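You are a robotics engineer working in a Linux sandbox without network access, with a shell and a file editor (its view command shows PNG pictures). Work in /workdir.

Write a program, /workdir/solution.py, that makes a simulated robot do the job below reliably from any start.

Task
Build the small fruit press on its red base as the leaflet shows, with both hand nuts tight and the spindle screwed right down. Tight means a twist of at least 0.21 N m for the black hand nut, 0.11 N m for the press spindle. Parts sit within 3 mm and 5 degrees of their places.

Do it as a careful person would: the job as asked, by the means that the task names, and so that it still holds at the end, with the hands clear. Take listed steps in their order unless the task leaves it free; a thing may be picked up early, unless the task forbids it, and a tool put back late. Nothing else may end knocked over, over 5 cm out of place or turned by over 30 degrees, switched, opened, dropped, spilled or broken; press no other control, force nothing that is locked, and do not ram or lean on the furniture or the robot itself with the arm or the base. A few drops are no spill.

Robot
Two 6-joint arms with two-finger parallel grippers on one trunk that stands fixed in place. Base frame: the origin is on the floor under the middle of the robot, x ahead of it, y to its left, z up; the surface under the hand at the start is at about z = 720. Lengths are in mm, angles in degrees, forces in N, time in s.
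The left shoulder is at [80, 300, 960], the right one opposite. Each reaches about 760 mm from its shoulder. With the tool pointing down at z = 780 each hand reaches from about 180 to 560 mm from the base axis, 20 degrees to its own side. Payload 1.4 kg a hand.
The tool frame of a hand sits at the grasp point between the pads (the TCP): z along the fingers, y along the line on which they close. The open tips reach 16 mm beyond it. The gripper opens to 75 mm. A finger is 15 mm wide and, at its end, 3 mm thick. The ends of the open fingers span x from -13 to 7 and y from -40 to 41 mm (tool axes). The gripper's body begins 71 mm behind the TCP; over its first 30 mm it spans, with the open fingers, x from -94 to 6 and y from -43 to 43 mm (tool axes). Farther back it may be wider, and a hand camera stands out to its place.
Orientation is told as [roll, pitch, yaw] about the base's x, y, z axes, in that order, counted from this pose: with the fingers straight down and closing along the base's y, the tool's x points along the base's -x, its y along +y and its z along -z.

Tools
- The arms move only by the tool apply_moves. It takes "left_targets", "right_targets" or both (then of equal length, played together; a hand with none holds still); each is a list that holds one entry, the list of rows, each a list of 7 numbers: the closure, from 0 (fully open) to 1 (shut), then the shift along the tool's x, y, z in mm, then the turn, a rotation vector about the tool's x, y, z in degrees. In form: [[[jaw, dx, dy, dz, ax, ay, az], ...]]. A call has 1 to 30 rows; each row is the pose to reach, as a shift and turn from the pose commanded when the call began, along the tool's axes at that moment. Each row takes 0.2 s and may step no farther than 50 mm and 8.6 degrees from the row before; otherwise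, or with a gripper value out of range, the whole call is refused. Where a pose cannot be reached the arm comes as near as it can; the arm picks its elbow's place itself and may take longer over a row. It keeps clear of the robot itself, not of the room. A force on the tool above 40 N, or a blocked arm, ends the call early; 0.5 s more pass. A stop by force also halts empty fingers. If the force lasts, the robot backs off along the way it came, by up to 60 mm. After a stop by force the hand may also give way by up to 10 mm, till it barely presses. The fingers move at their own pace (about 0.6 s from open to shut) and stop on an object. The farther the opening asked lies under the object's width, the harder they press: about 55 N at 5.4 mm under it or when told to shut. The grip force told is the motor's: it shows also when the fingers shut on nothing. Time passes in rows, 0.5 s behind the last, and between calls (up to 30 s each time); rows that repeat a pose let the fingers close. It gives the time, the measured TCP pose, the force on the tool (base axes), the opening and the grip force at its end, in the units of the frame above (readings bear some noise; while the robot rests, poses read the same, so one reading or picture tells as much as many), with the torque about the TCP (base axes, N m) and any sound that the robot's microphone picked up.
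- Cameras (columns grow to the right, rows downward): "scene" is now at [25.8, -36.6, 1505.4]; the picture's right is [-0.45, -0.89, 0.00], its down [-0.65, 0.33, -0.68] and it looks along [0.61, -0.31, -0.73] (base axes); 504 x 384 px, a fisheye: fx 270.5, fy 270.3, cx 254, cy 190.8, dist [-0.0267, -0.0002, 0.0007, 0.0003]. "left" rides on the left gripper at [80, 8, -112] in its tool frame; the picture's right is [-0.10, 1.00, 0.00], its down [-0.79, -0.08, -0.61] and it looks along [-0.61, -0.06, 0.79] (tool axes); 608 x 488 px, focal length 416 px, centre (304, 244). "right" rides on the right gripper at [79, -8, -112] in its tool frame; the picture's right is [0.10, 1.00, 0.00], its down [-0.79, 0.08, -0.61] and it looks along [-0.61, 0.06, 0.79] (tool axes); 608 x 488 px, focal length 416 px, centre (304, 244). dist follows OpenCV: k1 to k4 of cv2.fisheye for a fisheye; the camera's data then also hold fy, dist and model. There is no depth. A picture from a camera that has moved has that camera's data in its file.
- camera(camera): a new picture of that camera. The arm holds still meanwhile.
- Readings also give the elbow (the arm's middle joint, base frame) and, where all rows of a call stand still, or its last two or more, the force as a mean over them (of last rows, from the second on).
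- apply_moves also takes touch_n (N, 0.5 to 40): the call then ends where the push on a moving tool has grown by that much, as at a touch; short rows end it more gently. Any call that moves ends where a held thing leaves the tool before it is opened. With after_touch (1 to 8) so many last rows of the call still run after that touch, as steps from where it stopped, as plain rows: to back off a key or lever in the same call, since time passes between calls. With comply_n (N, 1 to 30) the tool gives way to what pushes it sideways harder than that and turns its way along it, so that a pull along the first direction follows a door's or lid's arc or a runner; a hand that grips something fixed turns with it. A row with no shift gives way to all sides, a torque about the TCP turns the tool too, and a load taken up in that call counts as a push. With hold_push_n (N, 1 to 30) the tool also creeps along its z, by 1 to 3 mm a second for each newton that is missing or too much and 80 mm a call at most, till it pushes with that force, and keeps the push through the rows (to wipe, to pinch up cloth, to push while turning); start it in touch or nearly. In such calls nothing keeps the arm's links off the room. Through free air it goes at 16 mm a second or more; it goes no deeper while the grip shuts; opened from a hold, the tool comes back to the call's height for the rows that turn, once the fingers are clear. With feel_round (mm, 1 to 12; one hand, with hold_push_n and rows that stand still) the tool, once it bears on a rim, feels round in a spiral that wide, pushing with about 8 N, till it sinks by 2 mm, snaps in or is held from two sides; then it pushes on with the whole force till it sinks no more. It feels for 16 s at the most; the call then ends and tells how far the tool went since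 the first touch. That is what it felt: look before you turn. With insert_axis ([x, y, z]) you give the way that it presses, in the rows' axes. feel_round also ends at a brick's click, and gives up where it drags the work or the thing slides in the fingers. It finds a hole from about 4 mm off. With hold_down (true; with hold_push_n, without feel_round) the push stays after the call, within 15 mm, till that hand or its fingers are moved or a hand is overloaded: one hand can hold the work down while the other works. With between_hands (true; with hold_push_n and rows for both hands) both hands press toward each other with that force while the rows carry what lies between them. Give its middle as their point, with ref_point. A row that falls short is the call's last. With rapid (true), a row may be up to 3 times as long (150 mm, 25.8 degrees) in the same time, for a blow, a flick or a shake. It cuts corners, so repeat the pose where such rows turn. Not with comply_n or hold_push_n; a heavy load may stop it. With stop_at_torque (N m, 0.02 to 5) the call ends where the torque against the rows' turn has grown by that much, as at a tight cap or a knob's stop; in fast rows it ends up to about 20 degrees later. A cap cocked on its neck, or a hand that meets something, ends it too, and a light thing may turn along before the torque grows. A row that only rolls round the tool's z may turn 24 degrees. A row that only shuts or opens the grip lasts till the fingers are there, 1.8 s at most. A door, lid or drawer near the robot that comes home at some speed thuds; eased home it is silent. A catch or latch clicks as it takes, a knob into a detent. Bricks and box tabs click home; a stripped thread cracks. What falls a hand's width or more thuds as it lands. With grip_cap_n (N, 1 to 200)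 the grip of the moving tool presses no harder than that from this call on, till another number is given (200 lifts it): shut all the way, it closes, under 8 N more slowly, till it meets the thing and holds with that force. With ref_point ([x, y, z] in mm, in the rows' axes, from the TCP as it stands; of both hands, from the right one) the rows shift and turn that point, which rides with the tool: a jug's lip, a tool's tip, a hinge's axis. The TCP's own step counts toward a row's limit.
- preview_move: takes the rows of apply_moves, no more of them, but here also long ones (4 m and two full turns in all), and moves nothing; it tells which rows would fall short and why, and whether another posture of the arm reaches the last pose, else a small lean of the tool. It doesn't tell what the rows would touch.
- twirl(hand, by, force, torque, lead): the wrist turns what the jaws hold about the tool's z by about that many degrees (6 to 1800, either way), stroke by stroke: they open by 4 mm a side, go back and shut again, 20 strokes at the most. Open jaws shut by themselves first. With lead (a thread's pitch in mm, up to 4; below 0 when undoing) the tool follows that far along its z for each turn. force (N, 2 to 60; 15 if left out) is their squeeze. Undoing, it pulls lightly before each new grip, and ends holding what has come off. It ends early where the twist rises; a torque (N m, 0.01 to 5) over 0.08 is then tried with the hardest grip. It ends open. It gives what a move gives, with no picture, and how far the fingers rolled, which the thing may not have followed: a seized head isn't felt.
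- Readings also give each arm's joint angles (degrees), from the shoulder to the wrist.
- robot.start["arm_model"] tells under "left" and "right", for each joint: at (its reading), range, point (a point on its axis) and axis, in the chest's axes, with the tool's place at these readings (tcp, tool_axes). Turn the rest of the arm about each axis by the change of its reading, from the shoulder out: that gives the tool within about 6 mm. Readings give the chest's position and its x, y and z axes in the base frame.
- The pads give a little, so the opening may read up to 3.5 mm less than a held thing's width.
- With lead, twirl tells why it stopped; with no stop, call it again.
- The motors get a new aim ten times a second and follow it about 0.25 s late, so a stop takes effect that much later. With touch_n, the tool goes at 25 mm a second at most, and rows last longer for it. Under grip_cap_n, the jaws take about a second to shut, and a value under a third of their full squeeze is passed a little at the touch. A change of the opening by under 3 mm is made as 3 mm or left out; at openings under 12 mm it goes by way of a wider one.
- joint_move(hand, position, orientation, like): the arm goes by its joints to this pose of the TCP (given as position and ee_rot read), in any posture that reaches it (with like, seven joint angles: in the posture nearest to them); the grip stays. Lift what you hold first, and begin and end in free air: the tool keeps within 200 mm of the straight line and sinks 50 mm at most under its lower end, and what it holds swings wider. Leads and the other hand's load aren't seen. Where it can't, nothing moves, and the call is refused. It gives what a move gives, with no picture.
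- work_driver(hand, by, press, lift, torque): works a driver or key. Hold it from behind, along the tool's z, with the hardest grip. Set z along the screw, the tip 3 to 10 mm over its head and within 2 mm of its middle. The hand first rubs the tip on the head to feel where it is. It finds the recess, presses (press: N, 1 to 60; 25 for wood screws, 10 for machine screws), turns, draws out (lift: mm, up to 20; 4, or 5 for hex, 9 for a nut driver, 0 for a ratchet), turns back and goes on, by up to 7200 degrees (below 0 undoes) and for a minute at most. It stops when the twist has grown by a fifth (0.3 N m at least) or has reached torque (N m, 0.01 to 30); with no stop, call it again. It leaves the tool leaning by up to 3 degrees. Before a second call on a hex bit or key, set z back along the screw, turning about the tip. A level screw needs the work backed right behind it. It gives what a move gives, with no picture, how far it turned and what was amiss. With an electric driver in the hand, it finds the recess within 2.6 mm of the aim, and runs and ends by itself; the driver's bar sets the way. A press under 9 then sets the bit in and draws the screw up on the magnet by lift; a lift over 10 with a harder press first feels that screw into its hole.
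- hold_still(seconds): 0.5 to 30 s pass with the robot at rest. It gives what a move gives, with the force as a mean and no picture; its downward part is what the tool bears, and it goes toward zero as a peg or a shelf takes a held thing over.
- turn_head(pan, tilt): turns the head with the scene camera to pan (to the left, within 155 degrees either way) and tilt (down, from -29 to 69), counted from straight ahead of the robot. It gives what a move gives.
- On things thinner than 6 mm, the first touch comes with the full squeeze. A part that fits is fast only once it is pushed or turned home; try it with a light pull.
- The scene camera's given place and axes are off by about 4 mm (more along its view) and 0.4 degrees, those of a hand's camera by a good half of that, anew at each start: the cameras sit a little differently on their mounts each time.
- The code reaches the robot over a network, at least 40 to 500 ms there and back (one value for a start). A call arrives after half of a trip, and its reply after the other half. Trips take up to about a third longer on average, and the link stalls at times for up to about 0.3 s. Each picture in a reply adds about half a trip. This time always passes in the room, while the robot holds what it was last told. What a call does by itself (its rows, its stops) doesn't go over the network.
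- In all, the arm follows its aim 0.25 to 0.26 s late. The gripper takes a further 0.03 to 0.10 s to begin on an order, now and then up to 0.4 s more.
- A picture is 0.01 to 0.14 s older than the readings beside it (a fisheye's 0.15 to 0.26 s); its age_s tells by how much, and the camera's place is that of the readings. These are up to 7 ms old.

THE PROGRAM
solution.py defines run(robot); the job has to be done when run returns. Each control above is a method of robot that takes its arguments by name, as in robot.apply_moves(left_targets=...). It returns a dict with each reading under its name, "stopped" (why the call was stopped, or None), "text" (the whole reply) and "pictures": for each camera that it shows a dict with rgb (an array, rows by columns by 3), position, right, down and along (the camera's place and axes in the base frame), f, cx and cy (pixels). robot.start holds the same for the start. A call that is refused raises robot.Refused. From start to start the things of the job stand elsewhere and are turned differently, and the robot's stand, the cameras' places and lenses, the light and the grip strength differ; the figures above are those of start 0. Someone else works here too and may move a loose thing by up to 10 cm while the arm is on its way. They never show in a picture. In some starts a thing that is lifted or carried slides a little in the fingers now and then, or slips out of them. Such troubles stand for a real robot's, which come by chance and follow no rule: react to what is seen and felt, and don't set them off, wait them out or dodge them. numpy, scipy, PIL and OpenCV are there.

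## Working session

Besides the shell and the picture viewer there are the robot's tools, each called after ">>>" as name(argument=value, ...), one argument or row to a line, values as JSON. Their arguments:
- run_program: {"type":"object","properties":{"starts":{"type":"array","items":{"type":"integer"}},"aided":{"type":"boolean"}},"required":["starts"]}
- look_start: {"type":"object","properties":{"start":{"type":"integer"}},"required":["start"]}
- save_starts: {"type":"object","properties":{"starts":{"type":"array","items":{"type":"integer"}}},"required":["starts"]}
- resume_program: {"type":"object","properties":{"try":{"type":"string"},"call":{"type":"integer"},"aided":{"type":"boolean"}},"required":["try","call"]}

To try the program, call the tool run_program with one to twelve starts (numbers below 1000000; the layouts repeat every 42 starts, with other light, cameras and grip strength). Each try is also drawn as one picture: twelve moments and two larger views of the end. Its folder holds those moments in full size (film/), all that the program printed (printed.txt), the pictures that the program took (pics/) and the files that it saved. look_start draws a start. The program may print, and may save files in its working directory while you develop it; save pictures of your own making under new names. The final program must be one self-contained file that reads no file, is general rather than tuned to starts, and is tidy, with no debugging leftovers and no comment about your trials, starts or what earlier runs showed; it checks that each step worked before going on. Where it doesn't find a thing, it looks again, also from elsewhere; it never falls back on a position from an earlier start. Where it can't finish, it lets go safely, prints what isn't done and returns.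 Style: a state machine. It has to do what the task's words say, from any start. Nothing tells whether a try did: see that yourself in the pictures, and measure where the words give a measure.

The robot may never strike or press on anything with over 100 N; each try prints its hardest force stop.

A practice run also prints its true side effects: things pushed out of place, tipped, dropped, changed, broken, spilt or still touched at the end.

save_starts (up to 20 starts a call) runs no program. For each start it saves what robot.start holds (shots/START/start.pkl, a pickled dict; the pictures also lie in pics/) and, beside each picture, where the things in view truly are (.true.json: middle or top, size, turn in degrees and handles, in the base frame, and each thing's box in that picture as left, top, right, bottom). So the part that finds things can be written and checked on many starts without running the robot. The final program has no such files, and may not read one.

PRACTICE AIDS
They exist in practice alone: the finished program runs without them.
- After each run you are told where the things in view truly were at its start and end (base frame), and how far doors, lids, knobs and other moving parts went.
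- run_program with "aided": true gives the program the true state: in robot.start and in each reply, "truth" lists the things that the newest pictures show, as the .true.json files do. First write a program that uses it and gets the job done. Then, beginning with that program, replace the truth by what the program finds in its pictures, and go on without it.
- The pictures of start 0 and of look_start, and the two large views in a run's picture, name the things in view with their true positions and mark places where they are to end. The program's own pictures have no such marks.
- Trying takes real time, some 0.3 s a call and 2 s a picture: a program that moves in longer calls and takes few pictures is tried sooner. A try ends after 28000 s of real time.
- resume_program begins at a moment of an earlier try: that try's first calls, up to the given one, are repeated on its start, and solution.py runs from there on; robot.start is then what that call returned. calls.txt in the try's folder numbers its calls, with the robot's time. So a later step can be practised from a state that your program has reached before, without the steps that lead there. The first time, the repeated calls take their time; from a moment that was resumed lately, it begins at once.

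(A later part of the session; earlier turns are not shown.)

```bash
cd /workdir && cat src/g_plan.py
```

```text
# ---------------------------------------------------------------- ways to hold the parts

HALVES = (0, 180)
ROUND = tuple(range(0, 360, 12))
APPROACH_PLAY = 12.0
FINGERTIP = np.array([1.0, 0, 15.5])


class Grip:
    """The fingertips go depth beyond a point of the part and close along the part's y, turned by yaw.

    They let go by opening spare more than the width. Steep tilts and long levers are worth avoiding.
    """

    def __init__(self, point, depth, yaw, width, spare, tilt, roll=0):
        rotation = rot(roll * X) @ heading(yaw, tilt)
        self.frame = pose(np.asarray(point, float) - rotation @ (FINGERTIP - depth * Z), rotation)
        self.tilt, self.width, self.spare = tilt, width, spare
        self.cost = 0.06 * tilt + 0.12 * abs(point[0]) + 0.04 * point[2] + 0.25 * max(tilt + point[2] / 2 - 68, tilt - 38, 0)


class Kind:
    """A sort of part: its shape, the turns that leave it the same, and its grips.

    It is lifted straight by lift where it is taken, and lowered straight by drop to its seat.
    If it misses the seat's opening by more than play, it comes to rest rim above the seat.
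    In the fingers it may sag sideways by about sag degrees. In pictures its size may seem off by the share blur.
    Pinches are grips from any side, by which one hand takes it only to pass it to the other.
    """

    def __init__(self, shape, turns, holds, pinches, lift, drop, rim, play, sag=0.3, blur=0.005):
        self.shape, self.turns, self.lift, self.drop, self.rim, self.play = shape, turns, lift, drop, rim, play
        self.sag, self.blur, self.pinches = sag, blur, []
        self.grips = [Grip(*hold, tilt) for hold in holds for tilt in range(0, 55, 5)]
        for (point, depth, yaw, width, roll), tilt in itertools.product(pinches, range(0, 360, 15)):
            grip, balls = Grip(point, depth, yaw, width, 8, tilt, roll), hand_balls(width + 4)
            grip.cost = 0.05 * np.linalg.norm(point - shape.middle) - 0.3 * depth
            if (shape.distance(carry(grip.frame, balls[:, :3])) > balls[:, 3] - 3).all():
                self.pinches.append(grip)


STAVE_HOLDS = [((0, 0, 92), 8, 0, 31, 4), ((0, 0, 72), 9, 0, 31, 4), ((0, 0, 86), 9, 90, 12, 6), ((0, 0, 72), 9, 90, 12, 6)]
STAVE_PINCHES = [((0, 0, z), depth, yaw, width, 0) for z in range(15, 80, 15)
                 for depth, yaw, width in ((2, 0, 31), (7, 0, 31), (7, 90, 12))]
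BAR_HOLDS = [((x, 0, 9), 4, 0, 34, 10) for x in range(-24, 25, 12)]
BAR_PINCHES = [((x, 0, 9), 4, 0, width, roll) for x in (-85, -50, 50, 85) for width, roll in ((34, 0), (18, 90), (18, -90))]
SPINDLE_PINCHES = [((0, 0, z), 4, yaw, 12, 0) for z in (15, 28, 40) for yaw in range(0, 180, 15)]
KINDS = {
    "stave": Kind(make_stave(), HALVES, STAVE_HOLDS, STAVE_PINCHES, 70, 100, 22.3, (1.4, 0.3)),
    "hoop": Kind(make_hoop(), ROUND, [((0, 68.6, 5), 0, yaw, 16, 6) for yaw in HALVES],
                 [((0, 68.6, z), 0, yaw, 16, 0) for z in (5, 17.5) for yaw in HALVES], 30, 40, 17, (2, 2), 3),
    "plunger": Kind(make_plunger(), ROUND, [((0, 0, 116), 8, 0, 28, 10)],
                    [((0, 0, z), 8, 0, 28, 0) for z in (45, 65, 85)], 30, 115, 23, (2, 2)),
    "cap": Kind(make_cap(), ROUND, [((0, 0, 7), 3, 0, 30, 10)],
                [((0, 0, 7), depth, 0, 30, 0) for depth in (0, 3)], 25, 25, 9.7, (1, 1)),
    "crossbar": Kind(make_bar(), HALVES, BAR_HOLDS, BAR_PINCHES, 30, 40, 25.6, (0.9, 0.9)),
    "nut": Kind(make_nut(), ROUND, [((0, 0, 13), 6, 0, 32, 10)],
                [((0, 0, 13), depth, 0, 32, 0) for depth in (0, 3)], 25, 25, 8.3, (1, 1), blur=0.025),
    "spindle": Kind(make_spindle(), HALVES, [((0, 0, HANDLE), 8, 0, 28, 10)],
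                    SPINDLE_PINCHES, 40, 40, 22.7, (0.5, 0.5), blur=0.015),
}
# Grips by which the parts that have play in their seats are pushed to the middle.
NUDGES = {"hoop": [Grip((0, 68.65, 14), 0, yaw, 15.7, 6, tilt) for yaw in HALVES for tilt in range(0, 45, 5)],
          "plunger": KINDS["plunger"].grips, "cap": KINDS["cap"].grips}


def rate_holds(arm, frames, grips, rise, ignore, extra=0.0):
    """How well the arm can hold the part at each frame with each grip, there and raised by rise.

    To take it, the fingers open by extra more and must shut on nothing else.
    Postures like those in which the arm has lately failed count less.
    """
    merits = np.full((len(frames), len(grips)), -np.inf)
    tools = np.array([[frame @ grip.frame for grip in grips] for frame in frames])
    facing = wrap(np.degrees(np.arctan2(-tools[..., 0, 1], tools[..., 1, 1])) - arm.bearing(tools[..., :3, 3]))
    rows, columns = np.nonzero((np.abs(facing) < 112) & (tools[..., 2, 2] < -0.3))
    if not len(rows):
        return merits
    joints, slack = arm.reach(tools[rows, columns])
    slack = np.minimum(slack, arm.reach(pose(rise * Z) @ tools[rows, columns])[1])
    widths, spares, costs = np.array([(grip.width, grip.spare, grip.cost) for grip in grips])[columns].T
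    for snag in arm.snags:
        costs += 15 * np.exp(-((joints - snag) ** 2).sum(1) / 600)
    for width, spare in set(zip(widths[slack > 1], spares[slack > 1])):
        some = (slack > 1) & (widths == width)
        openings = (width + spare + extra, width - 6) if extra else (width + spare,)
        room = np.min([arm.clearance(joints[some], opening, ignore, laden=False) for opening in openings], 0)
        merits[rows[some], columns[some]] = (0.7 * np.minimum(room, 8) + 3 * np.minimum(room - 2, 0) - costs[some]
                                             + 0.3 * np.minimum(slack[some], 18) + 0.4 * np.minimum(slack[some] - 9, 0)
                                             - 0.015 * np.abs(facing[rows[some], columns[some]]))
    return merits


def spun(frame, turns):
    return [frame @ upright(0, 0, 0, turn) for turn in turns]


class Plan:
    """Which arm takes a thing by which grip, how the thing is turned for that, and where it brings it.

    That is its seat, if the plan is final; else a place on the way, or None for the other hand.
    """

    def __init__(self, merit, arm, thing, grip=None, turn=0, seat=None, final=False):
        self.merit, self.arm, self.thing, self.grip = merit, arm, thing, grip
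        self.turn, self.seat, self.final = turn, seat, final


def rate_picks(arm, thing):
    kind = KINDS[thing.name]
    return rate_holds(arm, spun(thing.frame, kind.turns), kind.grips, kind.lift, [thing], APPROACH_PLAY)


def rate_places(arm, thing, seats, ignore=()):
    kind = KINDS[thing.name]
    return seats, rate_holds(arm, seats, kind.grips, kind.drop, [thing, *ignore])


def rate_turns(arm, thing, seat, sweep):
    """Rates the thing's turns on a thread by how well the arm can turn it on by this sweep from each."""
    point, count = seat[:3, 3], sweep // 10
    seats, merits = rate_places(arm, thing, spun(upright(*point, arm.bearing(point)), range(80, -81, -10)))
    return seats[:-count], np.array([merits[first:first + count + 1].min(0) for first in range(len(seats) - count)])


def best_plan(arm, thing, picks, seats, places):
    kind = KINDS[thing.name]
    total = picks.max(0) + places.max(0)
    grip = total.argmax()
    turn, seat = kind.turns[picks[:, grip].argmax()], seats[places[:, grip].argmax()]
    return Plan(total[grip], arm, thing, kind.grips[grip], turn, seat, True)


def best_of(plans):
    return max(plans, key=lambda plan: plan.merit)


def plan_move(arms, thing, rate):
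    """The best way for one of the arms to bring the thing to one of the places that rate(arm) tells."""
    return best_of(best_plan(arm, thing, rate_picks(arm, thing), *rate(arm)) for arm in arms)


def plan_shift(arms, thing, rate):
    """The best way to stand the thing on a free place from which it is easier to bring to its seat."""
    room, kind, plans = arms[0].room, KINDS[thing.name], [Plan(-np.inf, arms[0], thing)]
    rated, picks, origin = {arm: rate(arm) for arm in arms}, [rate_picks(arm, thing) for arm in arms], thing.frame
    for place in room.flat_places:
        if room.clearance(carry(place, kind.shape.points + 14 * Z)).min() > 8:
            plan = best_of(best_plan(arm, thing, pick, *rate_places(arm, thing, spun(place, range(0, 360, 30))))
                           for arm, pick in zip(arms, picks))
            thing.frame = place
            plan.merit, plan.final = min(plan.merit, plan_move(arms, thing, rated.get).merit) - 5, False
            thing.frame = origin
            plans.append(plan)
    return best_of(plans)


def plan_strokes(arms, thing, seat):
    """The best way for one of the arms to go on turning a thing that is on its thread, and the sweep of its strokes."""
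    steepness = np.array([[-0.1 * grip.tilt for grip in KINDS[thing.name].grips]])
    choices = [(best_plan(arm, thing, steepness, *rate_turns(arm, thing, seat, sweep)), sweep)
               for arm in arms for sweep in (60, 90, 120, 140)]
    return max(choices, key=lambda choice: choice[0].merit + 0.1 * choice[1])


def plan_nudge(arms, thing, way):
    """The best grip on a round thing in its seat whose fingers close along this way."""
    plans, grips = [], NUDGES[thing.name]
    frames = spun(thing.frame, ROUND)
    askew = 1 - np.abs(np.array(frames)[:, :3, 1] @ unit(way))
    ignore = [thing] + arms[0].room.named({"hoop": "stave", "cap": "plunger"}.get(thing.name))
    for arm in arms:
        merits = rate_holds(arm, frames, grips, 25, ignore, 4) - 80 * askew[:, None]
        turn, grip = np.unravel_index(merits.argmax(), merits.shape)
        plans.append(Plan(merits.max(), arm, thing, grips[grip], ROUND[turn]))
    return best_of(plans)


def hand_gaps(kind, held, width):
    """How far a second hand, at each turn and grip, stays from the hand in which the part lies as held tells."""
    first, turns = make_hand(width), np.array(spun(held, kind.turns))
    first.solids += make_gripper(width + 8).solids
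    gaps = []
    for grip in kind.grips:
        wide = hand_balls(grip.width + grip.spare + APPROACH_PLAY)
        balls = np.vstack([hand_balls(grip.width), wide, wide - (0, 0, 50, 0)])
        points = np.array([carry(turn @ grip.frame, balls[:, :3]) for turn in turns])
        gaps.append((first.distance(points.reshape(-1, 3), 70.0).reshape(len(turns), -1) - balls[:, 3]).min(1))
    return np.transpose(gaps)


def points_inward(arm, tools):
    return tools[..., :3, 2] @ unit(X - arm.outward * Y - Z) > 0.3


def meeting_poses(arm, dice):
    """Joint vectors that bring the hand, turned in all sorts of ways, between the arms and well over the press."""
    tools = np.tile(np.eye(4), (3000, 1, 1))
    tools[:, :3, :3] = Rotation.from_quat(dice.normal(size=(len(tools), 4))).as_matrix()
    tools[:, :3, 3] = (380, 0, TABLE + 290) + dice.uniform(-1, 1, (len(tools), 3)) * (70, 90, 40)
    joints, slack = arm.reach(tools[points_inward(arm, tools)])
    return joints[(slack > 12) & (arm.clearance(joints, laden=False) > 35)]


def plan_meeting(giver, poses, thing, held, width, seats, places):
    """Where the giver shows a thing that lies in its hand as held tells, and the other arm's plan from there."""
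    taker, kind = giver.partner, KINDS[thing.name]
    gaps = hand_gaps(kind, held, width)
    worth = places.max(0) + 0.6 * np.minimum(gaps, 10) + 5 * np.minimum(gaps - 2, 0)
    turns, grips = np.unravel_index(np.argsort(-worth, axis=None)[:16], worth.shape)
    offers = np.array([held @ upright(0, 0, 0, kind.turns[t]) @ kind.grips[g].frame for t, g in zip(turns, grips)])
    tools = giver.calibration.true(poses)[:, None] @ offers
    rows, columns = np.nonzero(points_inward(taker, tools))
    plan, shown = Plan(-np.inf, taker, thing), None
    if len(rows):
        joints, slack = taker.reach(tools[rows, columns])
        slack = np.minimum(slack, taker.reach(tools[rows, columns] @ pose(-70 * Z))[1])
        merits = worth[turns, grips][columns] + 0.4 * np.minimum(slack, 15) + 3 * np.minimum(slack - 4, 0)
        merits -= 2 * (tools[rows, columns, 2, 2] + (giver.calibration.true(poses)[rows, 2, 2]))
        for best in np.argsort(-merits)[:12]:
            turn, grip = turns[columns[best]], grips[columns[best]]
            body = giver.body(poses[rows[best]], width)
            if (taker.clearance(joints[best], kind.grips[grip].width + 8, [thing], others=[body])[0] > 0
                    and giver.room.clearance(carry(body.frame @ held, kind.shape.points), [thing]).min() > 25):
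                seat = seats[places[:, grip].argmax()]
                plan = Plan(merits[best] - 12, taker, thing, kind.grips[grip], kind.turns[turn], seat, True)
                shown = body.frame
                break
    return shown, plan


def plan_relay(giver, thing, rate, dice):
    """The best way for the giver to take the thing so that the other arm can take it over."""
    kind = KINDS[thing.name]
    picks = rate_holds(giver, spun(thing.frame, kind.turns), kind.pinches, kind.lift, [thing], APPROACH_PLAY)
    plans = [Plan(-np.inf, giver, thing)]
    if picks.max() > -30:
        poses, places = meeting_poses(giver, dice), rate(giver.partner)
        for index in np.argsort(-picks.max(0))[:24]:
            grip, merit = kind.pinches[index], picks[:, index].max()
            if merit + 8 > best_of(plans).merit:
                merit += plan_meeting(giver, poses, thing, inv(grip.frame), grip.width, *places)[1].merit
                plans.append(Plan(merit, giver, thing, grip, kind.turns[picks[:, index].argmax()]))
    return best_of(plans)


def resting_place(arm):
    """Where the arm can stand its load for a new grip: a stave on a block of a rack, the spindle in its holder,
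    all else where a part has stood."""
    thing, room = arm.load, arm.room
    spots = {"stave": [rack.frame @ pose((SLOT_STEP * block + shift, 0, 26)) for rack in room.named("rack")
                       for block in (-1.5, -0.5, 0.5, 1.5) for shift in (0, -4, 4)],
             "spindle": [holder.frame for holder in room.named("holder")]}.get(thing.name, room.flat_places)
    places = [place for spot in spots for place in spun(spot, range(0, 360, 30))]
    joints, slack = arm.reach(np.array(places) @ inv(arm.in_hand))
    skin = np.array([carry(place, thing.shape.points + 14 * Z) for place in places])
    merits = (np.minimum(slack, 12) + np.minimum(arm.clearance(joints, arm.opening + 18, laden=False), 12)
              + 2 * np.minimum(room.clearance(skin, [thing, *room.named("holder")]).min(1), 12))
    return places[merits.argmax()]


def plan_staves(arms, staves, pockets):
    """Shares out the staves among the pockets, which are filled in the given order; a plan for each pocket."""
    room, kind = arms[0].room, KINDS["stave"]
    picks = [[rate_picks(arm, stave) for arm in arms] for stave in staves]
    present, table = list(room.things), []
    for pocket in pockets:
        places = [rate_places(arm, staves[0], spun(pocket, HALVES), staves) for arm in arms]
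        table.append([best_of(best_plan(arm, stave, pick, *place) for arm, pick, place in zip(arms, own, places))
                      for stave, own in zip(staves, picks)])
        room.things.append(Thing("stave", kind.shape, pocket))
    room.things[:] = present
    risks = np.exp(np.maximum([[plan.merit for plan in row] for row in table], -100) / -10)
    return [table[i][j] for i, j in zip(*linear_sum_assignment(risks))]
```

```bash
cd /workdir && cat src/h_hand.py
```

```text
# ---------------------------------------------------------------- taking and placing

def fit_thing(arm, view, thing, sigma, reach=0, axes=None):
    """Fits a thing by a twist in its own or the given axes; reach is how many pixels from its known place it is sought.

    A seventh parameter, along the line of sight, takes up by how much its size seems off.
    """
    back, axes = inv(arm.eye), thing.frame if axes is None else axes
    sight = KINDS[thing.name].blur * carry(back @ thing.frame, thing.shape.middle)

    def scene(x):
        return [shifted(back @ axes @ twist(x) @ inv(axes) @ thing.frame, x[6] * sight)]

    fits = [Fit(view, [thing.shape], scene, [*sigma, 1], arm.screens([thing])) for _ in range(3 if reach else 1)]
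    for sought, spreads in zip(fits[1:], ((3, 2), (1.5,))):
        sought.search(reach)
        sought.refine(spreads)
    fit = max((fit.refine() for fit in fits), key=lambda one: 3 * one.found[0] - 2 * one.expected[0])
    LOG('  fit', thing.name, fit.x, fit.found, fit.share)
    SHOW(thing.name, view, fit)
    return fit


def update(arm, thing, sigma, reach):
    """Looks where exactly a thing is. One that is hidden, or held by the other hand, need not be made out."""
    fit = fit_thing(arm, arm.look(), thing, sigma, reach)
    if fit.found[0] >= 15 and fit.share[0] > 0.58:
        thing.frame = thing.frame @ twist(fit.x)
    elif fit.expected[0] >= 20 and thing is not arm.partner.load:
        raise Trouble(f"the {thing.name} is not where it was")


def look_at_load(arm, view):
    """Measures how the load lies in the hand, where it may have slid down and tipped."""
    hand, screens, sag = inv(arm.calibration.mount), arm.screens([arm.load]), KINDS[arm.load.name].sag

    def about(motion, sigma):
        return Fit(view, [arm.load.shape], lambda x: [hand @ twist(x) @ twist(motion) @ arm.as_taken], sigma, screens)

    def moved(fit):
        return untwist(inv(hand) @ fit.scene(fit.x)[0] @ inv(arm.as_taken))

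    def merit(fit):
        shift, turn = np.linalg.norm(moved(fit).reshape(2, 3), axis=1)
        rise = arm.tool[2, :3] @ carry(inv(hand) @ fit.scene(fit.x)[0], arm.grip.frame[:3, 3])
        doubt = 10 * min((shift / 3.5) ** 2 + turn / 5, 1) + 0.2 * shift + 0.3 * turn + 5 * max(rise - 2.5, 0)
        return 3 * fit.found[0] - 2 * fit.expected[0] - doubt

    def slide(down, tip=0, roll=0):
        return untwist(pose(9 * Z - down * unit(arm.tool[2, :3] * (1, 0, 1))) @ twist((0, 0, 0, roll, tip, 0)) @ pose(-9 * Z))

    def likeliest(downs, tips):
        wide = about(np.zeros(6), [8, 0.4, 15, sag, 6, 0.25])
        rolls = range(-2 * int(sag), 2 * int(sag) + 1, 3)
        wide.search(4, [slide(*start) for start in itertools.product(downs, tips, rolls)])
        return wide.x

    def best(starts):
        return max((about(start, [1.5, 0.4, 1.5, sag, 2, 0.25]).refine() for start in starts), key=merit)

    fit = best([slide(down) for down in range(-6, 25, 2)] + [likeliest(range(-6, 25, 4), range(-9, 10, 3))])
    if fit.share[0] < 0.9:
        cells = itertools.product(np.arange(-24, 23, 4).reshape(4, 3) + 2, np.arange(-18, 19, 3.3).reshape(3, 4))
        fit = max(fit, best(likeliest(*cell) for cell in cells), key=merit)
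    motion = moved(fit)
    arm.in_hand = twist(motion) @ arm.as_taken
    LOG('  load', arm.load.name, motion, fit.found, fit.share, 'op', arm.opening); SHOW('load', view, fit)
    if np.abs(motion).max() > 3:
        arm.as_taken = arm.in_hand
        LOG('SLID')


def grips(arm):
    return arm.grip.width - 4.5 < arm.opening < arm.grip.width + 2.5


def holds_badly(arm, seat):
    """Tells if the load has slid so far in the fingers that it had better be taken anew for this seat."""
    shift, turn = np.linalg.norm(untwist(arm.in_hand @ arm.grip.frame).reshape(2, 3), axis=1)
    return shift > 9 or turn > 7 or arm.reach(holding_at(arm, seat, (KINDS[arm.load.name].rim + 7) * Z))[1] < -2


def check_load(arm, seat):
    look_at_load(arm, arm.look())
    if holds_badly(arm, seat):
        raise Trouble(f"the {arm.load.name} has slid in the fingers")


def take(plan):
    arm, thing, grip = plan.arm, plan.thing, plan.grip
    thing.frame, arm.grip = thing.frame @ upright(0, 0, 0, plan.turn), grip
    spin = 0.01 if KINDS[thing.name].turns == ROUND else 3
    doubt = np.array([6, 6, 6, 2.5, 2.5, spin] if thing.fallen else [10, 10, 2.5, 0.7, 0.7, spin])
    arm.snags.append(arm.reach(thing.frame @ grip.frame)[0])
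    arm.set_opening(grip.width + grip.spare + APPROACH_PLAY)
    arm.travel(arm.back_from(thing.frame @ grip.frame, 110, 8))
    update(arm, thing, doubt, 25)
    arm.go(arm.back_from(thing.frame @ grip.frame, 38))
    update(arm, thing, np.minimum(0.6 * doubt, [2.5, 2.5, 2.5, 1.5, 1.5, 1]), 6)
    arm.settle(thing.frame @ grip.frame, 1.0, 12)
    error = untwist(inv(arm.tool) @ thing.frame @ grip.frame)
    LOG('  grasp err', untwist(inv(thing.frame @ grip.frame) @ arm.tool))
    arm.set_opening(0, grip_cap_n=200)
    LOG('  opening', arm.opening)
    if not grips(arm):
        raise Trouble(f"the fingers missed the {thing.name}")
    arm.snags.pop()
    arm.load, arm.origin = thing, arm.tool
    arm.in_hand = arm.as_taken = twist(error * (1, 0, 1, 0, 1, 0)) @ inv(grip.frame)


def present(arm, rate, dice):
    """Holds the load out to the other arm. Gives that arm's plan for it."""
    thing = arm.load
    look_at_load(arm, arm.look())
    shown, plan = plan_meeting(arm, meeting_poses(arm, dice), thing, arm.in_hand, arm.grip.width, *rate(arm.partner))
    LOG('MEET', arm.side, plan.merit, plan.grip and (plan.grip.width, plan.grip.tilt, shown[:3, 3], lean_of(shown)))
    if plan.merit < -40:
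        raise Trouble(f"the {thing.name} can't be passed to the other hand")
    arm.travel(shown)
    look_at_load(arm, arm.look())
    thing.frame = arm.tool @ arm.in_hand
    return plan


def offset_from(arm, seat):
    """Where the load is, in its seat's axes."""
    return untwist(inv(seat) @ arm.tool @ arm.in_hand)


def holding_at(arm, seat, offset):
    """The tool's frame that puts the load at this offset, a shift with or without a turn, from its seat."""
    return seat @ twist(np.r_[offset, 0, 0, 0]) @ inv(arm.in_hand)


def hover(arm, seat, height):
    """Brings the load to this height over its seat and lines it up by the camera. Gives the last view."""
    arm.travel(arm.column(holding_at(arm, seat, height * Z)))
    for _ in range(3):
        view = arm.look()
        look_at_load(arm, view)
        arm.sight_base(view)
        rise = offset_from(arm, seat)[2]
        LOG('  hover', offset_from(arm, seat))
        if rise < height + 25:
            return view
        frames = np.array([holding_at(arm, seat, level * Z) for level in np.arange(rise, height, -8)])
        arm.settle(frames[(arm.reach(frames)[1] > -1).argmax()], 1.2)
        arm.go(holding_at(arm, seat, (height + 6) * Z), 7)
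    raise Trouble(f"the {arm.load.name} does not come down to its place")


def cross_check(arm, seat):
    """Lets the other hand's camera see how the load stands over the base, if that hand can get there.

    Of a small load, the own camera has told well where it is across its line of sight, but not how far away.
    """
    helper, thing = arm.partner, arm.load
    thing.frame, origin = arm.tool @ arm.in_hand, thing.frame
    if thing.name == "crossbar":
        spot, axes, sigma = seat[:3, 3] + 50 * helper.outward * Y, thing.frame, [2, 2, 1.5, 0.7, 0.7, 0.7]
    else:
        spot, axes, sigma = seat[:3, 3] + 20 * Z, pose(arm.tool[:3, 3], arm.eye[:3, :3]), [0.4, 1.5, 4, 2, 0.3, 0.3]
    with contextlib.suppress(Trouble):
        helper.travel(helper.lookout(spot, -10 * helper.outward, 35, 280))
        view = helper.look()
        if helper.sight_base(view):
            fit = fit_thing(helper, view, thing, sigma, 10, axes)
            if fit.found[0] >= 15 and fit.share[0] > 0.62:
                arm.in_hand = arm.as_taken = inv(arm.tool) @ axes @ twist(fit.x) @ inv(axes) @ thing.frame
    helper.park()
    thing.frame = origin


class Opening:
    """Where an opening may lie about its supposed place, given the landings that missed it."""

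    MARKS = np.linspace(-4, 4, 41)

    def __init__(self, play):
        self.play = play
        self.odds = (2 + self.MARKS[:, None] ** 2 + self.MARKS ** 2) ** -2.5

    def hits(self, places, axis, blur):
        return 1 / (1 + np.exp((np.abs(np.subtract.outer(places, self.MARKS)) - self.play[axis]) / blur))

    def aim(self):
        chance = self.hits(self.MARKS, 0, 0.3) @ self.odds @ self.hits(self.MARKS, 1, 0.3)
        return self.MARKS[list(np.unravel_index(chance.argmax(), chance.shape))]

    def missed(self, place):
        self.odds *= 1 - 0.9 * np.outer(self.hits(place[0], 0, 0.18), self.hits(place[1], 1, 0.18))


def bear_on(arm, seat, offsets, forces):
    """Leads the load through offsets from its seat while its foot pushes with these forces, in the seat's axes."""
    arm.bear([holding_at(arm, seat, offset) for offset in offsets], arm.in_hand[:3, 3], np.dot(forces, seat[:3, :3].T))
    return offset_from(arm, seat)


def creep(arm, seat, step, force, end, lean=(0, 0, 0)):
    """Edges the load on by steps under a steady force, till it is at the end or goes no further."""
    here = first = offset_from(arm, seat)[:3]
    way, stalls = unit(step), 0
    while here @ way < end and stalls < 2:
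        anchor = np.where(force, here, first)
        offsets = [(*(anchor + share * step), *lean) for share in (0.5, 1, 1)]
        before, here = here, bear_on(arm, seat, offsets, force)[:3]
        stalls = 0 if (here - before) @ way > 0.25 * step @ way else stalls + 1
        LOG('   creep', here, arm.force)
    return here


def press(arm, seat):
    """Lowers the load, as it lies, till it bears on something. Tells how high it stays."""
    return creep(arm, seat, -4 * Z, -1.5 * Z, 6)[2]


def lift_to(arm, seat, offset):
    """Takes the load off what it bears on, and brings it to this offset in free air."""
    here = offset_from(arm, seat)
    if here[2] < offset[2] - 4:
        arm.go(holding_at(arm, seat, (*here[:2], offset[2], *here[3:])), 5, free=False)
    arm.settle(holding_at(arm, seat, offset), 1.0, 7, 3)


def peck(arm, seat, place, rim, rub=0.0):
    """Sets the load down lightly at this place, and rubs it to and fro along the seat's y with this force."""
    lift_to(arm, seat, (*place, rim + 7))
    rows = [(5, 0, 0), (2.5, 0, 0), (0, 0, 0), (-2, 0, 1), (-3.5, 0, 2)]
    if rub:
        rows += [(-3.5, share * rub, 3) for share in (0.5, 1, 1, 0, -1, -1, 0, 0.5, 0)]
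    bear_on(arm, seat, [(*place, rim + rise) for rise, _, _ in rows], [(0, y, -z) for _, y, z in rows])


def insert(arm, seat, rub=0.0):
    """Tries the load on its seat's opening till it sinks in, and presses it home."""
    kind = KINDS[arm.load.name]
    opening = Opening(kind.play)
    for attempt in range(1, 25):
        aim = opening.aim()
        peck(arm, seat, aim, kind.rim, rub * (attempt > 1))
        LOG('  peck', aim, offset_from(arm, seat), arm.force)
        height = press(arm, seat)
        if height < min(kind.rim - 6, 10):
            return
        if height > kind.rim + 8:
            raise Trouble(f"something lies in the way of the {arm.load.name}")
        opening.missed(aim)
        if attempt % 4 == 0 or height < kind.rim - 5:
            lift_to(arm, seat, (*aim, kind.rim + 8))
            check_load(arm, seat)
    raise Trouble(f"the {arm.load.name} does not go in")


def off_centre(arm, view, thing, seat):
    """Measures how far aside of its seat's middle a round thing stands."""
    thing.frame = pose((*thing.frame[:2, 3], seat[2, 3]), thing.frame[:3, :3])
    thing.frame = thing.frame @ twist(fit_thing(arm, view, thing, [2.5, 2.5, 0.7, 0.3, 0.3, 0.01]).x)
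    return (thing.frame - seat)[:3, 3] * (1, 1, 0)


def nudge(plan, goal):
    """Pushes a round thing to a point by closing the fingers loosely about where it would then be."""
    arm, grip = plan.arm, plan.grip
    frame = pose(goal, plan.thing.frame[:3, :3]) @ upright(0, 0, 0, plan.turn) @ grip.frame
    arm.grip = grip
    arm.set_opening(grip.width + grip.spare + APPROACH_PLAY)
    arm.travel(arm.back_from(frame, 38))
    arm.sight_base(arm.look())
    arm.settle(frame, 0.5, 12)
    LOG('  nudge err', untwist(inv(frame) @ arm.tool))
    arm.set_opening(grip.width + 0.6)
    LOG('  nudged', untwist(inv(frame) @ arm.tool), arm.opening, arm.force)
    arm.set_opening(grip.width + grip.spare + APPROACH_PLAY)
    arm.back_off()


def rock_in(arm, seat, across, way):
    """Sets the stave down leaning, so that one corner dips into the pocket, slides it along the seat's y
    till that corner meets the wall, and rights it. Tells if it has sunk in."""
    rim, lean, shove = KINDS["stave"].rim, -5.0 * way * X, 2.5 * way * Y - 3 * Z
    lift_to(arm, seat, (across, -6 * way, rim + 8, *lean))
    LOG('  start', offset_from(arm, seat))
    rows = ((5.5, 0), (3, 0), (1, 0), (-1, 1), (-2, 2), (-2, 3))
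    bear_on(arm, seat, [(across, -6 * way, rim + rise, *lean) for rise, _ in rows], [-force * Z for _, force in rows])
    corner = creep(arm, seat, 3 * way * Y, shove, 7, lean)
    if abs(corner[0]) > 15:
        raise Trouble("the stave does not meet its pocket")
    if corner[1] * way >= 7:
        return False
    shares = np.linspace(0.2, 1, 5)
    bear_on(arm, seat, [(*(corner + share * (way * Y - 4 * Z)), *(1 - share) * lean) for share in shares], shove)
    LOG('  righted', offset_from(arm, seat))
    return press(arm, seat) < rim - 12


def insert_stave(arm, seat):
    """Rocks the stave into its pocket. It slides forward or sideways: drawn backward, it would lift off."""
    forward = arm.tool[:3, 2] @ seat[:3, 1]
    for attempt, across in enumerate((0, 0, 2, -2, 1, -1, 3.5, -3.5) if arm.grip.width > 20 else (0, 0, 1)):
        sunk = rock_in(arm, seat, across, np.sign(forward) if abs(forward) > 0.2 else (-1) ** attempt)
        LOG('  rock', attempt, offset_from(arm, seat), arm.force)
        if sunk:
            return
        lift_to(arm, seat, (KINDS["stave"].rim + 8) * Z)
        check_load(arm, seat)
    raise Trouble("the stave does not go in")


def release(arm):
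    arm.relax()
    arm.load.frame = arm.tool @ arm.in_hand
    arm.load = None
    arm.set_opening(arm.grip.width + arm.grip.spare)
    arm.back_off()


def put_back(arm):
    """Lays the load down as it was found."""
    arm.travel(arm.column(arm.origin, 30))
    arm.go(shifted(arm.origin, 2 * Z), 6)
    release(arm)


def set_down(arm, place):
    """Stands the load on a flat place, or the spindle in its holder."""
    thing = arm.load
    if thing.name == "spindle":
        hover(arm, place, KINDS["spindle"].rim + 9)
        insert(arm, place)
    else:
        hover(arm, place, 12)
        lift_to(arm, place, 8 * Z)
        press(arm, place)
    release(arm)
    thing.frame = upright(*thing.frame[:2, 3], place[2, 3], yaw_of(thing.frame))
```

```bash
cd /workdir && cat src/f_arm.py
```

```text
# ---------------------------------------------------------------- the room as far as it is known, and the arms

CLUTTER = 140.0
CAMERA_BALL = (84, 0, -118, 20)
GEAR_PLAY = 0.1
STIFFNESS = np.array([1.4, 1.4, 1.4, 0.175, 0.175, 0.175])


class Trouble(Exception):
    """A step did not go as it should."""


class Stopped(Trouble):
    """A move ended early."""


class Thing:
    def __init__(self, name, shape, frame, built=False):
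        self.name, self.shape, self.frame, self.built = name, shape, frame, built

    @property
    def fallen(self):
        return lean_of(self.frame) > 5


class Room:
    """The things found so far. Whatever lies beyond the kit's area counts as occupied, and so does
    the area itself, up to the height of the clutter, till it has been surveyed."""

    def __init__(self):
        body = Shape()
        body.box(np.eye(4), 194, 400, TABLE, 860)
        body.box(np.eye(4), 128, 400, 860, 930)
        for y in (300, -300):
            body.drum(65, y, 65, 930, 1000)
        self.stand, self.things, self.base = body, [Thing("robot", body, np.eye(4), True)], None
        self.far = self.right = self.left = 0.0
        self.clutter = CLUTTER
        self.flat_places = []

    def set_base(self, frame):
        self.base = Thing("base", make_base(), frame, True)
        self.things.insert(0, self.base)
        self.far, self.right, self.left = frame[0, 3] + 245, frame[1, 3] - 420, frame[1, 3] + 420

    def named(self, name):
        return [thing for thing in self.things if thing.name == name]

    def loose(self, name):
        return [thing for thing in self.named(name) if not thing.built]

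    def add(self, thing):
        """Takes in a thing that was found, and widens the kit's area so that it lies within."""
        self.things.append(thing)
        x, y, _ = thing.frame[:3, 3]
        self.far, self.right, self.left = max(self.far, x + 60), min(self.right, y - 70), max(self.left, y + 70)

    def clearance(self, points, ignore=(), others=()):
        flat = points.reshape(-1, 3)
        x, y, z = flat.T
        least = np.maximum(np.minimum(self.far - x, np.minimum(self.left - y, y - self.right)), z - TABLE - 240)
        least = np.minimum(np.maximum(least, 260 - x), z - TABLE - self.clutter)
        for thing in (*self.things, *others):
            if thing not in ignore:
                least = np.minimum(least, thing.shape.distance(carry(inv(thing.frame), flat), 90.0))
        return least.reshape(points.shape[:-1])


def heading(yaw, tilt):
    """The tool's orientation: leaning forward by tilt, with forward turned left by yaw."""
    return rot(Z * yaw) @ rot(-Y * tilt) @ DOWNWARD


def between(a, b, shares):
    """Frames on the straight way from a to b."""
    turn = rotvec(inv(a) @ b)
    return np.array([pose(a[:3, 3] + s * (b[:3, 3] - a[:3, 3]), a[:3, :3] @ rot(s * turn)) for s in shares])


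def eased(count):
    """Shares of a way that takes count rows at full pace, with a gentle start and end."""
    pace = np.r_[0.5, np.ones(count - 1), 0.4, 0.1] if count > 1 else np.ones(1)
    return np.cumsum(pace) / pace.sum()


def strides(frames, shift, turn):
    """How many rows of this shift or turn it takes from each frame to the next."""
    steps = np.array([untwist(inv(a) @ b) for a, b in zip(frames, frames[1:])])
    return np.maximum(np.linalg.norm(steps[:, :3], axis=1) / shift, np.linalg.norm(steps[:, 3:], axis=1) / turn)


def hand_balls(opening):
    """Balls (x, y, z, radius) that stand for the hand in collision checks, in the tool's frame."""
    balls = []
    for finger in finger_sections(opening):
        for near, far, count in zip(finger, finger[1:], (5, 3, 2)):
            for share in np.arange(count) / count:
                ring = near + share * (far - near)
                steps = np.linspace(0, 1, 3 if count == 5 else 6)[:, None]
                for a, b in ((0, 3), (1, 2)):
                    balls += [(*point, 0.08 * max(-point[2] - 5, 0)) for point in ring[a] + steps * (ring[b] - ring[a])]
    balls += [(x, y, -78, 16) for x in np.linspace(-80, -6, 5) for y in np.linspace(-33, 33, 5)]
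    balls += [(-44, 0, -115, 40), (-44, 0, -150, 40), (0, 0, -130, 18), (30, 0, -130, 18), (58, 0, -125, 18), CAMERA_BALL]
    return np.array(balls)


class Arm:
    """One arm. Its joints are the motors' readings; its frames are true ones."""

    def __init__(self, robot, side, room):
        self.robot, self.side, self.room = robot, side, room
        self.chain = Chain(robot.start, side)
        self.outward = np.sign(self.chain.points[0, 1])
        self.joints, self.slop = self.chain.rest, 0.0
        self.note(robot.start)
        self.told_mount = inv(self.chain.forward(self.joints)) @ View(robot.start["pictures"][side]).told
        self.calibration = Calibration(self.chain, self.told_mount)
        self.friction = Friction()
        self.wanted = self.command = self.joints
        self.bias = np.eye(4)
        self.closure, self.snags = 0.0, []
        self.partner = self.load = self.grip = self.origin = self.in_hand = self.as_taken = None

    def note(self, reply):
        rotation = Rotation.from_euler("xyz", reply[self.side + "_ee_rot"], degrees=True).as_matrix() @ DOWNWARD
        self.locate(pose(reply[self.side + "_position"], rotation), np.delete(reply[self.side + "_joint angles"], 2))
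        self.opening = reply[self.side + "_opening"]
        self.force = np.array(reply[self.side + "_wrist_force"])
        self.moment = np.array(reply[self.side + "_moment"])

    def locate(self, read, seed):
        """Takes in a read pose. The first joint's link trails its motor within the gear's play."""
        joints = self.chain.solve(read, seed)[0]
        self.slop = np.clip(joints[0] - self.joints[0], -GEAR_PLAY, GEAR_PLAY)
        joints[0] -= self.slop
        self.joints = joints

    def frame_at(self, joints):
        return self.bias @ self.calibration.true(joints)

    @property
    def tool(self):
        return self.frame_at(self.joints)

    @property
    def eye(self):
        return self.tool @ self.calibration.mount

    def look(self):
        view = View(self.robot.camera(camera=self.side)["pictures"][self.side])
        self.locate(view.told @ inv(self.told_mount), self.joints)
        return view

    def bearing(self, point):
        """The direction from the shoulder to a point."""
        way = point - self.chain.points[0]
        return np.degrees(np.arctan2(way[..., 1], way[..., 0]))

    def reach(self, frames):
        """The joints for each frame, and the degrees they have to spare (negative if out of reach)."""
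        joints, miss = self.calibration.joints(frames, self.chain.rest)
        bent = joints + self.calibration.bends(np.atleast_2d(joints), self.calibration.x).reshape(joints.shape)
        return joints, np.where(miss < 0.2, np.minimum(self.chain.slack(joints), self.chain.slack(bent) + 3), -99.0)

    def body(self, joints, opening):
        """The hand and the forearm as a thing that the other arm has to keep clear of."""
        tools, _, pivots = self.chain.links(joints)
        shape, pivots = make_hand(opening), carry(inv(tools[0]), pivots[0, 2:])
        for a, b in zip(pivots, pivots[1:]):
            shape.capsule(a, b, 50)
        return Thing("arm", shape, self.calibration.true(joints))

    @property
    def others(self):
        return [self.partner.body(self.partner.joints, self.partner.opening)]

    def clearance(self, joints, opening=None, ignore=(), laden=True, others=()):
        """For each joint vector, how far the hand, the forearm and the load stay from the room's things."""
        joints = np.atleast_2d(joints)
        balls = hand_balls(self.opening if opening is None else opening)
        if self.load and laden:
            skin = carry(self.in_hand, self.load.shape.points)
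            balls = np.vstack([balls, np.c_[skin, np.abs(self.load.shape.radii)]])
        tools, pivots = self.calibration.true(joints), self.chain.links(joints)[2]
        points = balls[:, :3] @ tools[:, :3, :3].transpose(0, 2, 1) + tools[:, None, :3, 3]
        forearm = pivots[:, 3:4] + np.linspace(0, 0.6, 4)[:, None] * (pivots[:, 2:3] - pivots[:, 3:4])
        points = np.concatenate([points, forearm, pivots[:, 4:]], 1)
        radii = np.r_[balls[:, 3], [45.0] * 6]
        return (self.room.clearance(points, (self.load, *ignore), others) - radii).min(1)

    def column(self, frame, lowest=0.0):
        """Of the frames straight over this one, the lowest that is high enough and well clear, else the best in reach."""
        rises = np.arange(6, lowest + 150, 10.0)
        frames = np.array([shifted(frame, rise * Z) for rise in rises])
        joints, slack = self.reach(frames)
        count = max(np.cumprod(slack > np.clip(slack[0] - 3, -2, 2)).sum(), 1)
        room, rises = np.minimum(self.clearance(joints[:count]), 25), rises[:count]
        return frames[np.where((room == 25) & (rises >= lowest), 1000 - rises, room + 0.08 * rises).argmax()]

    def send(self, commands, **options):
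        """Runs one row for each joint command, or more where the step is long. Raises Stopped if the arm is."""
        commands = np.vstack([self.command, np.clip(commands, self.chain.low, self.chain.high)])
        counts = strides(self.chain.forward(commands), 45, 8).astype(int) + 1
        commands = np.vstack([np.linspace(a, b, count + 1)[1:] for a, b, count in zip(commands, commands[1:], counts)])
        for first in range(0, len(commands), 20):
            chunk = commands[first:first + 20]
            back = inv(self.chain.forward(self.command))
            rows = [[self.closure, *untwist(back @ frame).tolist()] for frame in self.chain.forward(chunk)]
            reply = self.robot.apply_moves(**{self.side + "_targets": [rows]}, **options)
            self.note(reply)
            self.command = chunk[-1]
            if reply["stopped"] or "out of reach" in reply["text"]:
                self.wanted, self.command = self.joints, self.joints + np.eye(6)[0] * self.slop
                LOG('STOP', reply["stopped"], [l for l in reply["text"].split('\n') if 'reach' in l])
                raise Stopped(f"the {self.side} arm was stopped: {reply['stopped'] or 'out of reach'}")
            if self.load and self.opening < 5:
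                raise Stopped(f"the {self.side} hand has lost the {self.load.name}")

    def follow(self, path, free=True, **options):
        """Leads the joints along a path: in free air from where they are, else from where they should be."""
        last = self.joints if free else self.wanted
        lead, commands, run = self.friction.bounded(self.command - last), [], np.zeros(6)
        for joints in path:
            lead = self.friction.lead(lead, joints - last)
            run = np.where(run * (joints - last) < 0, 0, run) + joints - last
            commands.append(joints + lead)
            last = joints
        self.wanted = last
        self.send(commands, **options)
        if free:
            self.friction.learn(self.command - self.joints, run)

    def bear(self, frames, point, forces):
        """Goes through the frames with the joints strained so that a point of the tool pushes with these forces."""
        path = self.path_through(frames)
        tools, axes, pivots = self.chain.links(path + self.calibration.bends(path, self.calibration.x))
        levers = (tools[:, :3, :3] @ point + tools[:, :3, 3])[:, None] - pivots
        torques = (np.cross(axes, levers) * np.reshape(forces, (-1, 1, 3))).sum(2) / 1000
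        self.follow(path + torques / STIFFNESS, False)

    def path_through(self, frames):
        path, miss = self.calibration.joints(inv(self.bias) @ np.asarray(frames), self.joints)
        if miss.max() > 10:
            raise Trouble(f"the {self.side} arm can't reach there")
        return path

    def go(self, goal, pace=22.0, free=True):
        """Goes straight to the goal, by at most pace mm a row."""
        start = self.tool if free else self.frame_at(self.wanted)
        count = int(strides([start, goal], pace, 6)[0]) + 1
        self.follow(self.path_through(between(start, goal, eased(count))), free)

    def settle(self, goal, within=0.6, pace=22.0, tries=4):
        """Goes to the goal through free air and corrects what is left over."""
        for _ in range(tries):
            self.go(goal, pace)
            if np.abs((self.tool - goal)[:3, 3] * (1, 1, 0.6)).max() < within:
                break

    def route(self, goal):
        """A joint path to the goal by two corners, which are moved about till it keeps clear of the room."""
        start, others = self.joints, self.others
        ends = self.clearance([start, goal], others=others)

        def rated(detour):
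            corners = [start, *np.clip(detour + (start, goal), self.chain.low + 4, self.chain.high - 4), goal]
            path = np.vstack([np.linspace(a, b, int(np.abs((b - a) * (1, 1, 1, .5, .5, .4)).max() / 1.5) + 2)
                              for a, b in zip(corners, corners[1:])])
            places = self.chain.forward(path)[:, :3, 3]
            gone = np.r_[0, np.cumsum(np.linalg.norm(np.diff(places, axis=0), axis=1))]
            wanted = np.minimum(25, np.minimum(ends[0] + 0.15 * gone, ends[1] + 0.15 * (gone[-1] - gone)) - 2)
            return (self.clearance(path, others=others) - np.minimum(wanted, 0.75 * wanted)).min(), detour, path

        lifts = [np.array([0, -1.0, 0, 0.5, 0, 0]) * k for k in (0, 7, 14, 24)] + [np.array([0, -22, 12, 8, 0, 0.0])]
        detours = sorted(map(np.array, itertools.product(lifts, lifts)), key=lambda pair: np.abs(pair).sum())
        best, dice = rated(detours[0]), np.random.default_rng(0)
        for turn in range(1, 150):
            if best[0] >= 0:
                break
            nudge = dice.normal(0, dice.choice((3, 10)), (2, 6)) * (dice.random((2, 1)) < 0.7)
            best = max(best, rated(detours[turn] if turn < len(detours) else best[1] + nudge), key=lambda way: way[0])
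        LOG('  route', turn, best[0], ends)
        if best[0] < -8:
            raise Trouble(f"no clear way for the {self.side} arm")
        return best[2]

    def travel(self, goal):
        """Goes to the goal frame by a clear way."""
        joints, slack = self.reach(goal)
        if slack < -4:
            raise Trouble(f"the {self.side} arm can't reach there")
        path = self.route(joints)
        gone = np.r_[0, np.cumsum(strides(self.chain.forward(path), 32 if self.load else 38, 7) + 1e-9)]
        marks = eased(int(gone[-1]) + 1) * gone[-1]
        self.bias = np.eye(4)
        self.follow(np.array([np.interp(marks, gone, column) for column in path.T]).T)

    def back_from(self, frame, distance, room=-50.0):
        """The frame drawn back along the fingers; less far, or more steeply, where reach or room call for it."""
        shares, lifts = np.array(list(itertools.product((1, 0.8, 0.6, 0.45), (0, 0.5, 1.5, 4)))).T
        ways = shares[:, None] * unit(lifts[:, None] * Z - frame[:3, 2])
        frames = np.array([shifted(frame, distance * way) for way in ways])
        joints, slack = self.reach(frames)
        *camera, radius = CAMERA_BALL
        gaps = np.min([self.room.stand.distance(carry(frame, camera) + part * distance * ways) for part in (0.3, 0.6, 1)], 0)
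        merits = np.minimum(slack, 0) + np.minimum(self.clearance(joints), room) + np.minimum(gaps - radius - 3, 0)
        merits += 8 * shares - 2 * np.sqrt(lifts)
        return frames[merits.argmax()]

    def back_off(self, distance=45.0):
        self.go(self.back_from(self.tool, distance), 10)

    def relax(self):
        self.follow([self.joints] * 2, False)

    def set_opening(self, opening, **options):
        """Moves the fingers, with the arm at ease where it is."""
        self.closure = float(np.clip(1 - opening / 75.0, 0, 1))
        self.follow([self.joints] * 3, **options)

    def viewpoint(self, point, yaw, tilt, distance):
        """The tool's frame from which the camera sees the point, beside the fingers, at this distance."""
        spot = self.calibration.mount[:3, 3] + distance * unit(np.array([-0.38, 0, 1]))
        rotation = heading(self.bearing(point) + yaw, tilt)
        return pose(point - rotation @ spot, rotation)

    def lookout(self, point, yaw, tilt, distance):
        """Of the viewpoints that are well in reach and clear, the nearest to the one asked."""
        choices = np.array(list(itertools.product(range(-60, 61, 15), range(0, 45, 5), distance + np.array([-60, -20, 20]))))
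        frames = np.array([self.viewpoint(point, *choice) for choice in choices])
        joints, slack = self.reach(frames)
        merit = 3 * np.minimum(slack, 8) + np.minimum(self.clearance(joints, others=self.others), 35)
        return frames[(merit - np.abs(choices - (yaw, tilt, distance)) @ (0.1, 0.2, 0.04)).argmax()]

    def screens(self, ignore=()):
        """Everything that may hide something from the hand's camera."""
        back, hand = inv(self.eye), inv(self.calibration.mount)
        found = [(make_gripper(self.opening), hand, 1.5)]
        if self.partner.load:
            found.append((make_hand(self.partner.opening), back @ self.partner.tool, 1.5))
        return found + [(thing.shape, hand @ self.in_hand if thing is self.load else back @ thing.frame, 1.5)
                        for thing in self.room.things if thing not in ignore]

    def park(self):
        if self.outward * self.tool[1, 3] < 450 or self.tool[2, 3] < TABLE + 280:
            self.travel(pose((240, self.outward * 480, TABLE + 310), heading(self.outward * 45, 10)))

    def withdraw(self):
        """Parks by a way over whatever may stand about unseen."""
        rise = TABLE + CLUTTER + 30 - self.tool[2, 3]
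        if rise > 0 and self.reach(self.column(self.tool, rise))[1] > -2:
            self.go(self.column(self.tool, rise), 15)
        self.park()

    def find_mount(self, view):
        """Finds where the camera sits on the hand, from the fingers' outline."""
        mount = self.told_mount
        fit = Fit(view, [make_fingers(self.opening)], lambda x: [inv(mount @ twist(x))], [2, 2, 3, 0.2, 0.2, 0.2])
        fit.search(20)
        fit.refine((4, 2, 1, 0.6))
        LOG('mount', fit.x, fit.share)
        if fit.share[0] > 0.8:
            self.calibration.mount = mount @ twist(fit.x)
        return fit.share[0] > 0.8

    def sight_base(self, view):
        """Measures the camera's pose from the base in the view, and from the crossbar once that is on.

        An empty hand that sees enough of it learns from that for good.
        """
        marks = [self.room.base] + [thing for thing in self.room.named("crossbar") if thing.built]
        eye, doubt = self.eye, self.calibration.doubt(self.joints)[0]
        fit = Fit(view, [mark.shape for mark in marks], lambda x: [inv(eye @ twist(x)) @ mark.frame for mark in marks],
                  3 * doubt, self.screens(marks))
        if doubt[3:].max() > 0.4:
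            fit.search(70, [(0, 0, 0, 0, 0, roll) for roll in doubt[5] * np.linspace(-2, 2, 5)])
            fit.refine((5, 3))
        fit.refine()
        LOG('  base', self.side, fit.x, fit.found, fit.share)
        if fit.found.sum() < max(20, 0.65 * fit.expected.sum()):
            return False
        if not self.load and fit.found[0] >= 60:
            self.calibration.learn(self.joints, eye @ twist(fit.x), 4 * fit.covariance)
        self.bias = eye @ twist(fit.x) @ inv(self.calibration.true(self.joints) @ self.calibration.mount)
        return True

    def calibrate(self, count):
        """Looks at the base from the places of which the calibration knows least, till it has so many sightings."""
        centre = self.room.base.frame[:3, 3] + 60 * Z
        frames = np.array([self.viewpoint(centre, yaw, tilt, distance) for yaw in range(-80, 81, 20)
                           for tilt in (5, 15, 25, 35, 45) for distance in (230, 270, 320, 380, 430)])
        joints, slack = self.reach(frames)
        merit = np.where((slack > 8) & (self.clearance(joints) > 35), 0.0, -np.inf)
        choice = (merit - np.abs(joints - self.chain.rest).sum(1) + 3 * self.clearance(joints)).argmax()
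        for _ in range(count + 6):
            if len(self.calibration.sightings) >= count:
                return
            if self.calibration.sightings:
                choice = (merit + np.linalg.norm(self.calibration.doubt(joints) / Calibration.SCATTER, axis=1)).argmax()
            merit[choice] = -np.inf
            self.travel(frames[choice])
            view = self.look()
            if self.calibration.mount is not self.told_mount or self.find_mount(view):
                self.sight_base(view)
            choice = (merit - np.abs(joints - self.joints).sum(1)).argmax()
        raise Trouble(f"the {self.side} hand's camera did not find the base")
```

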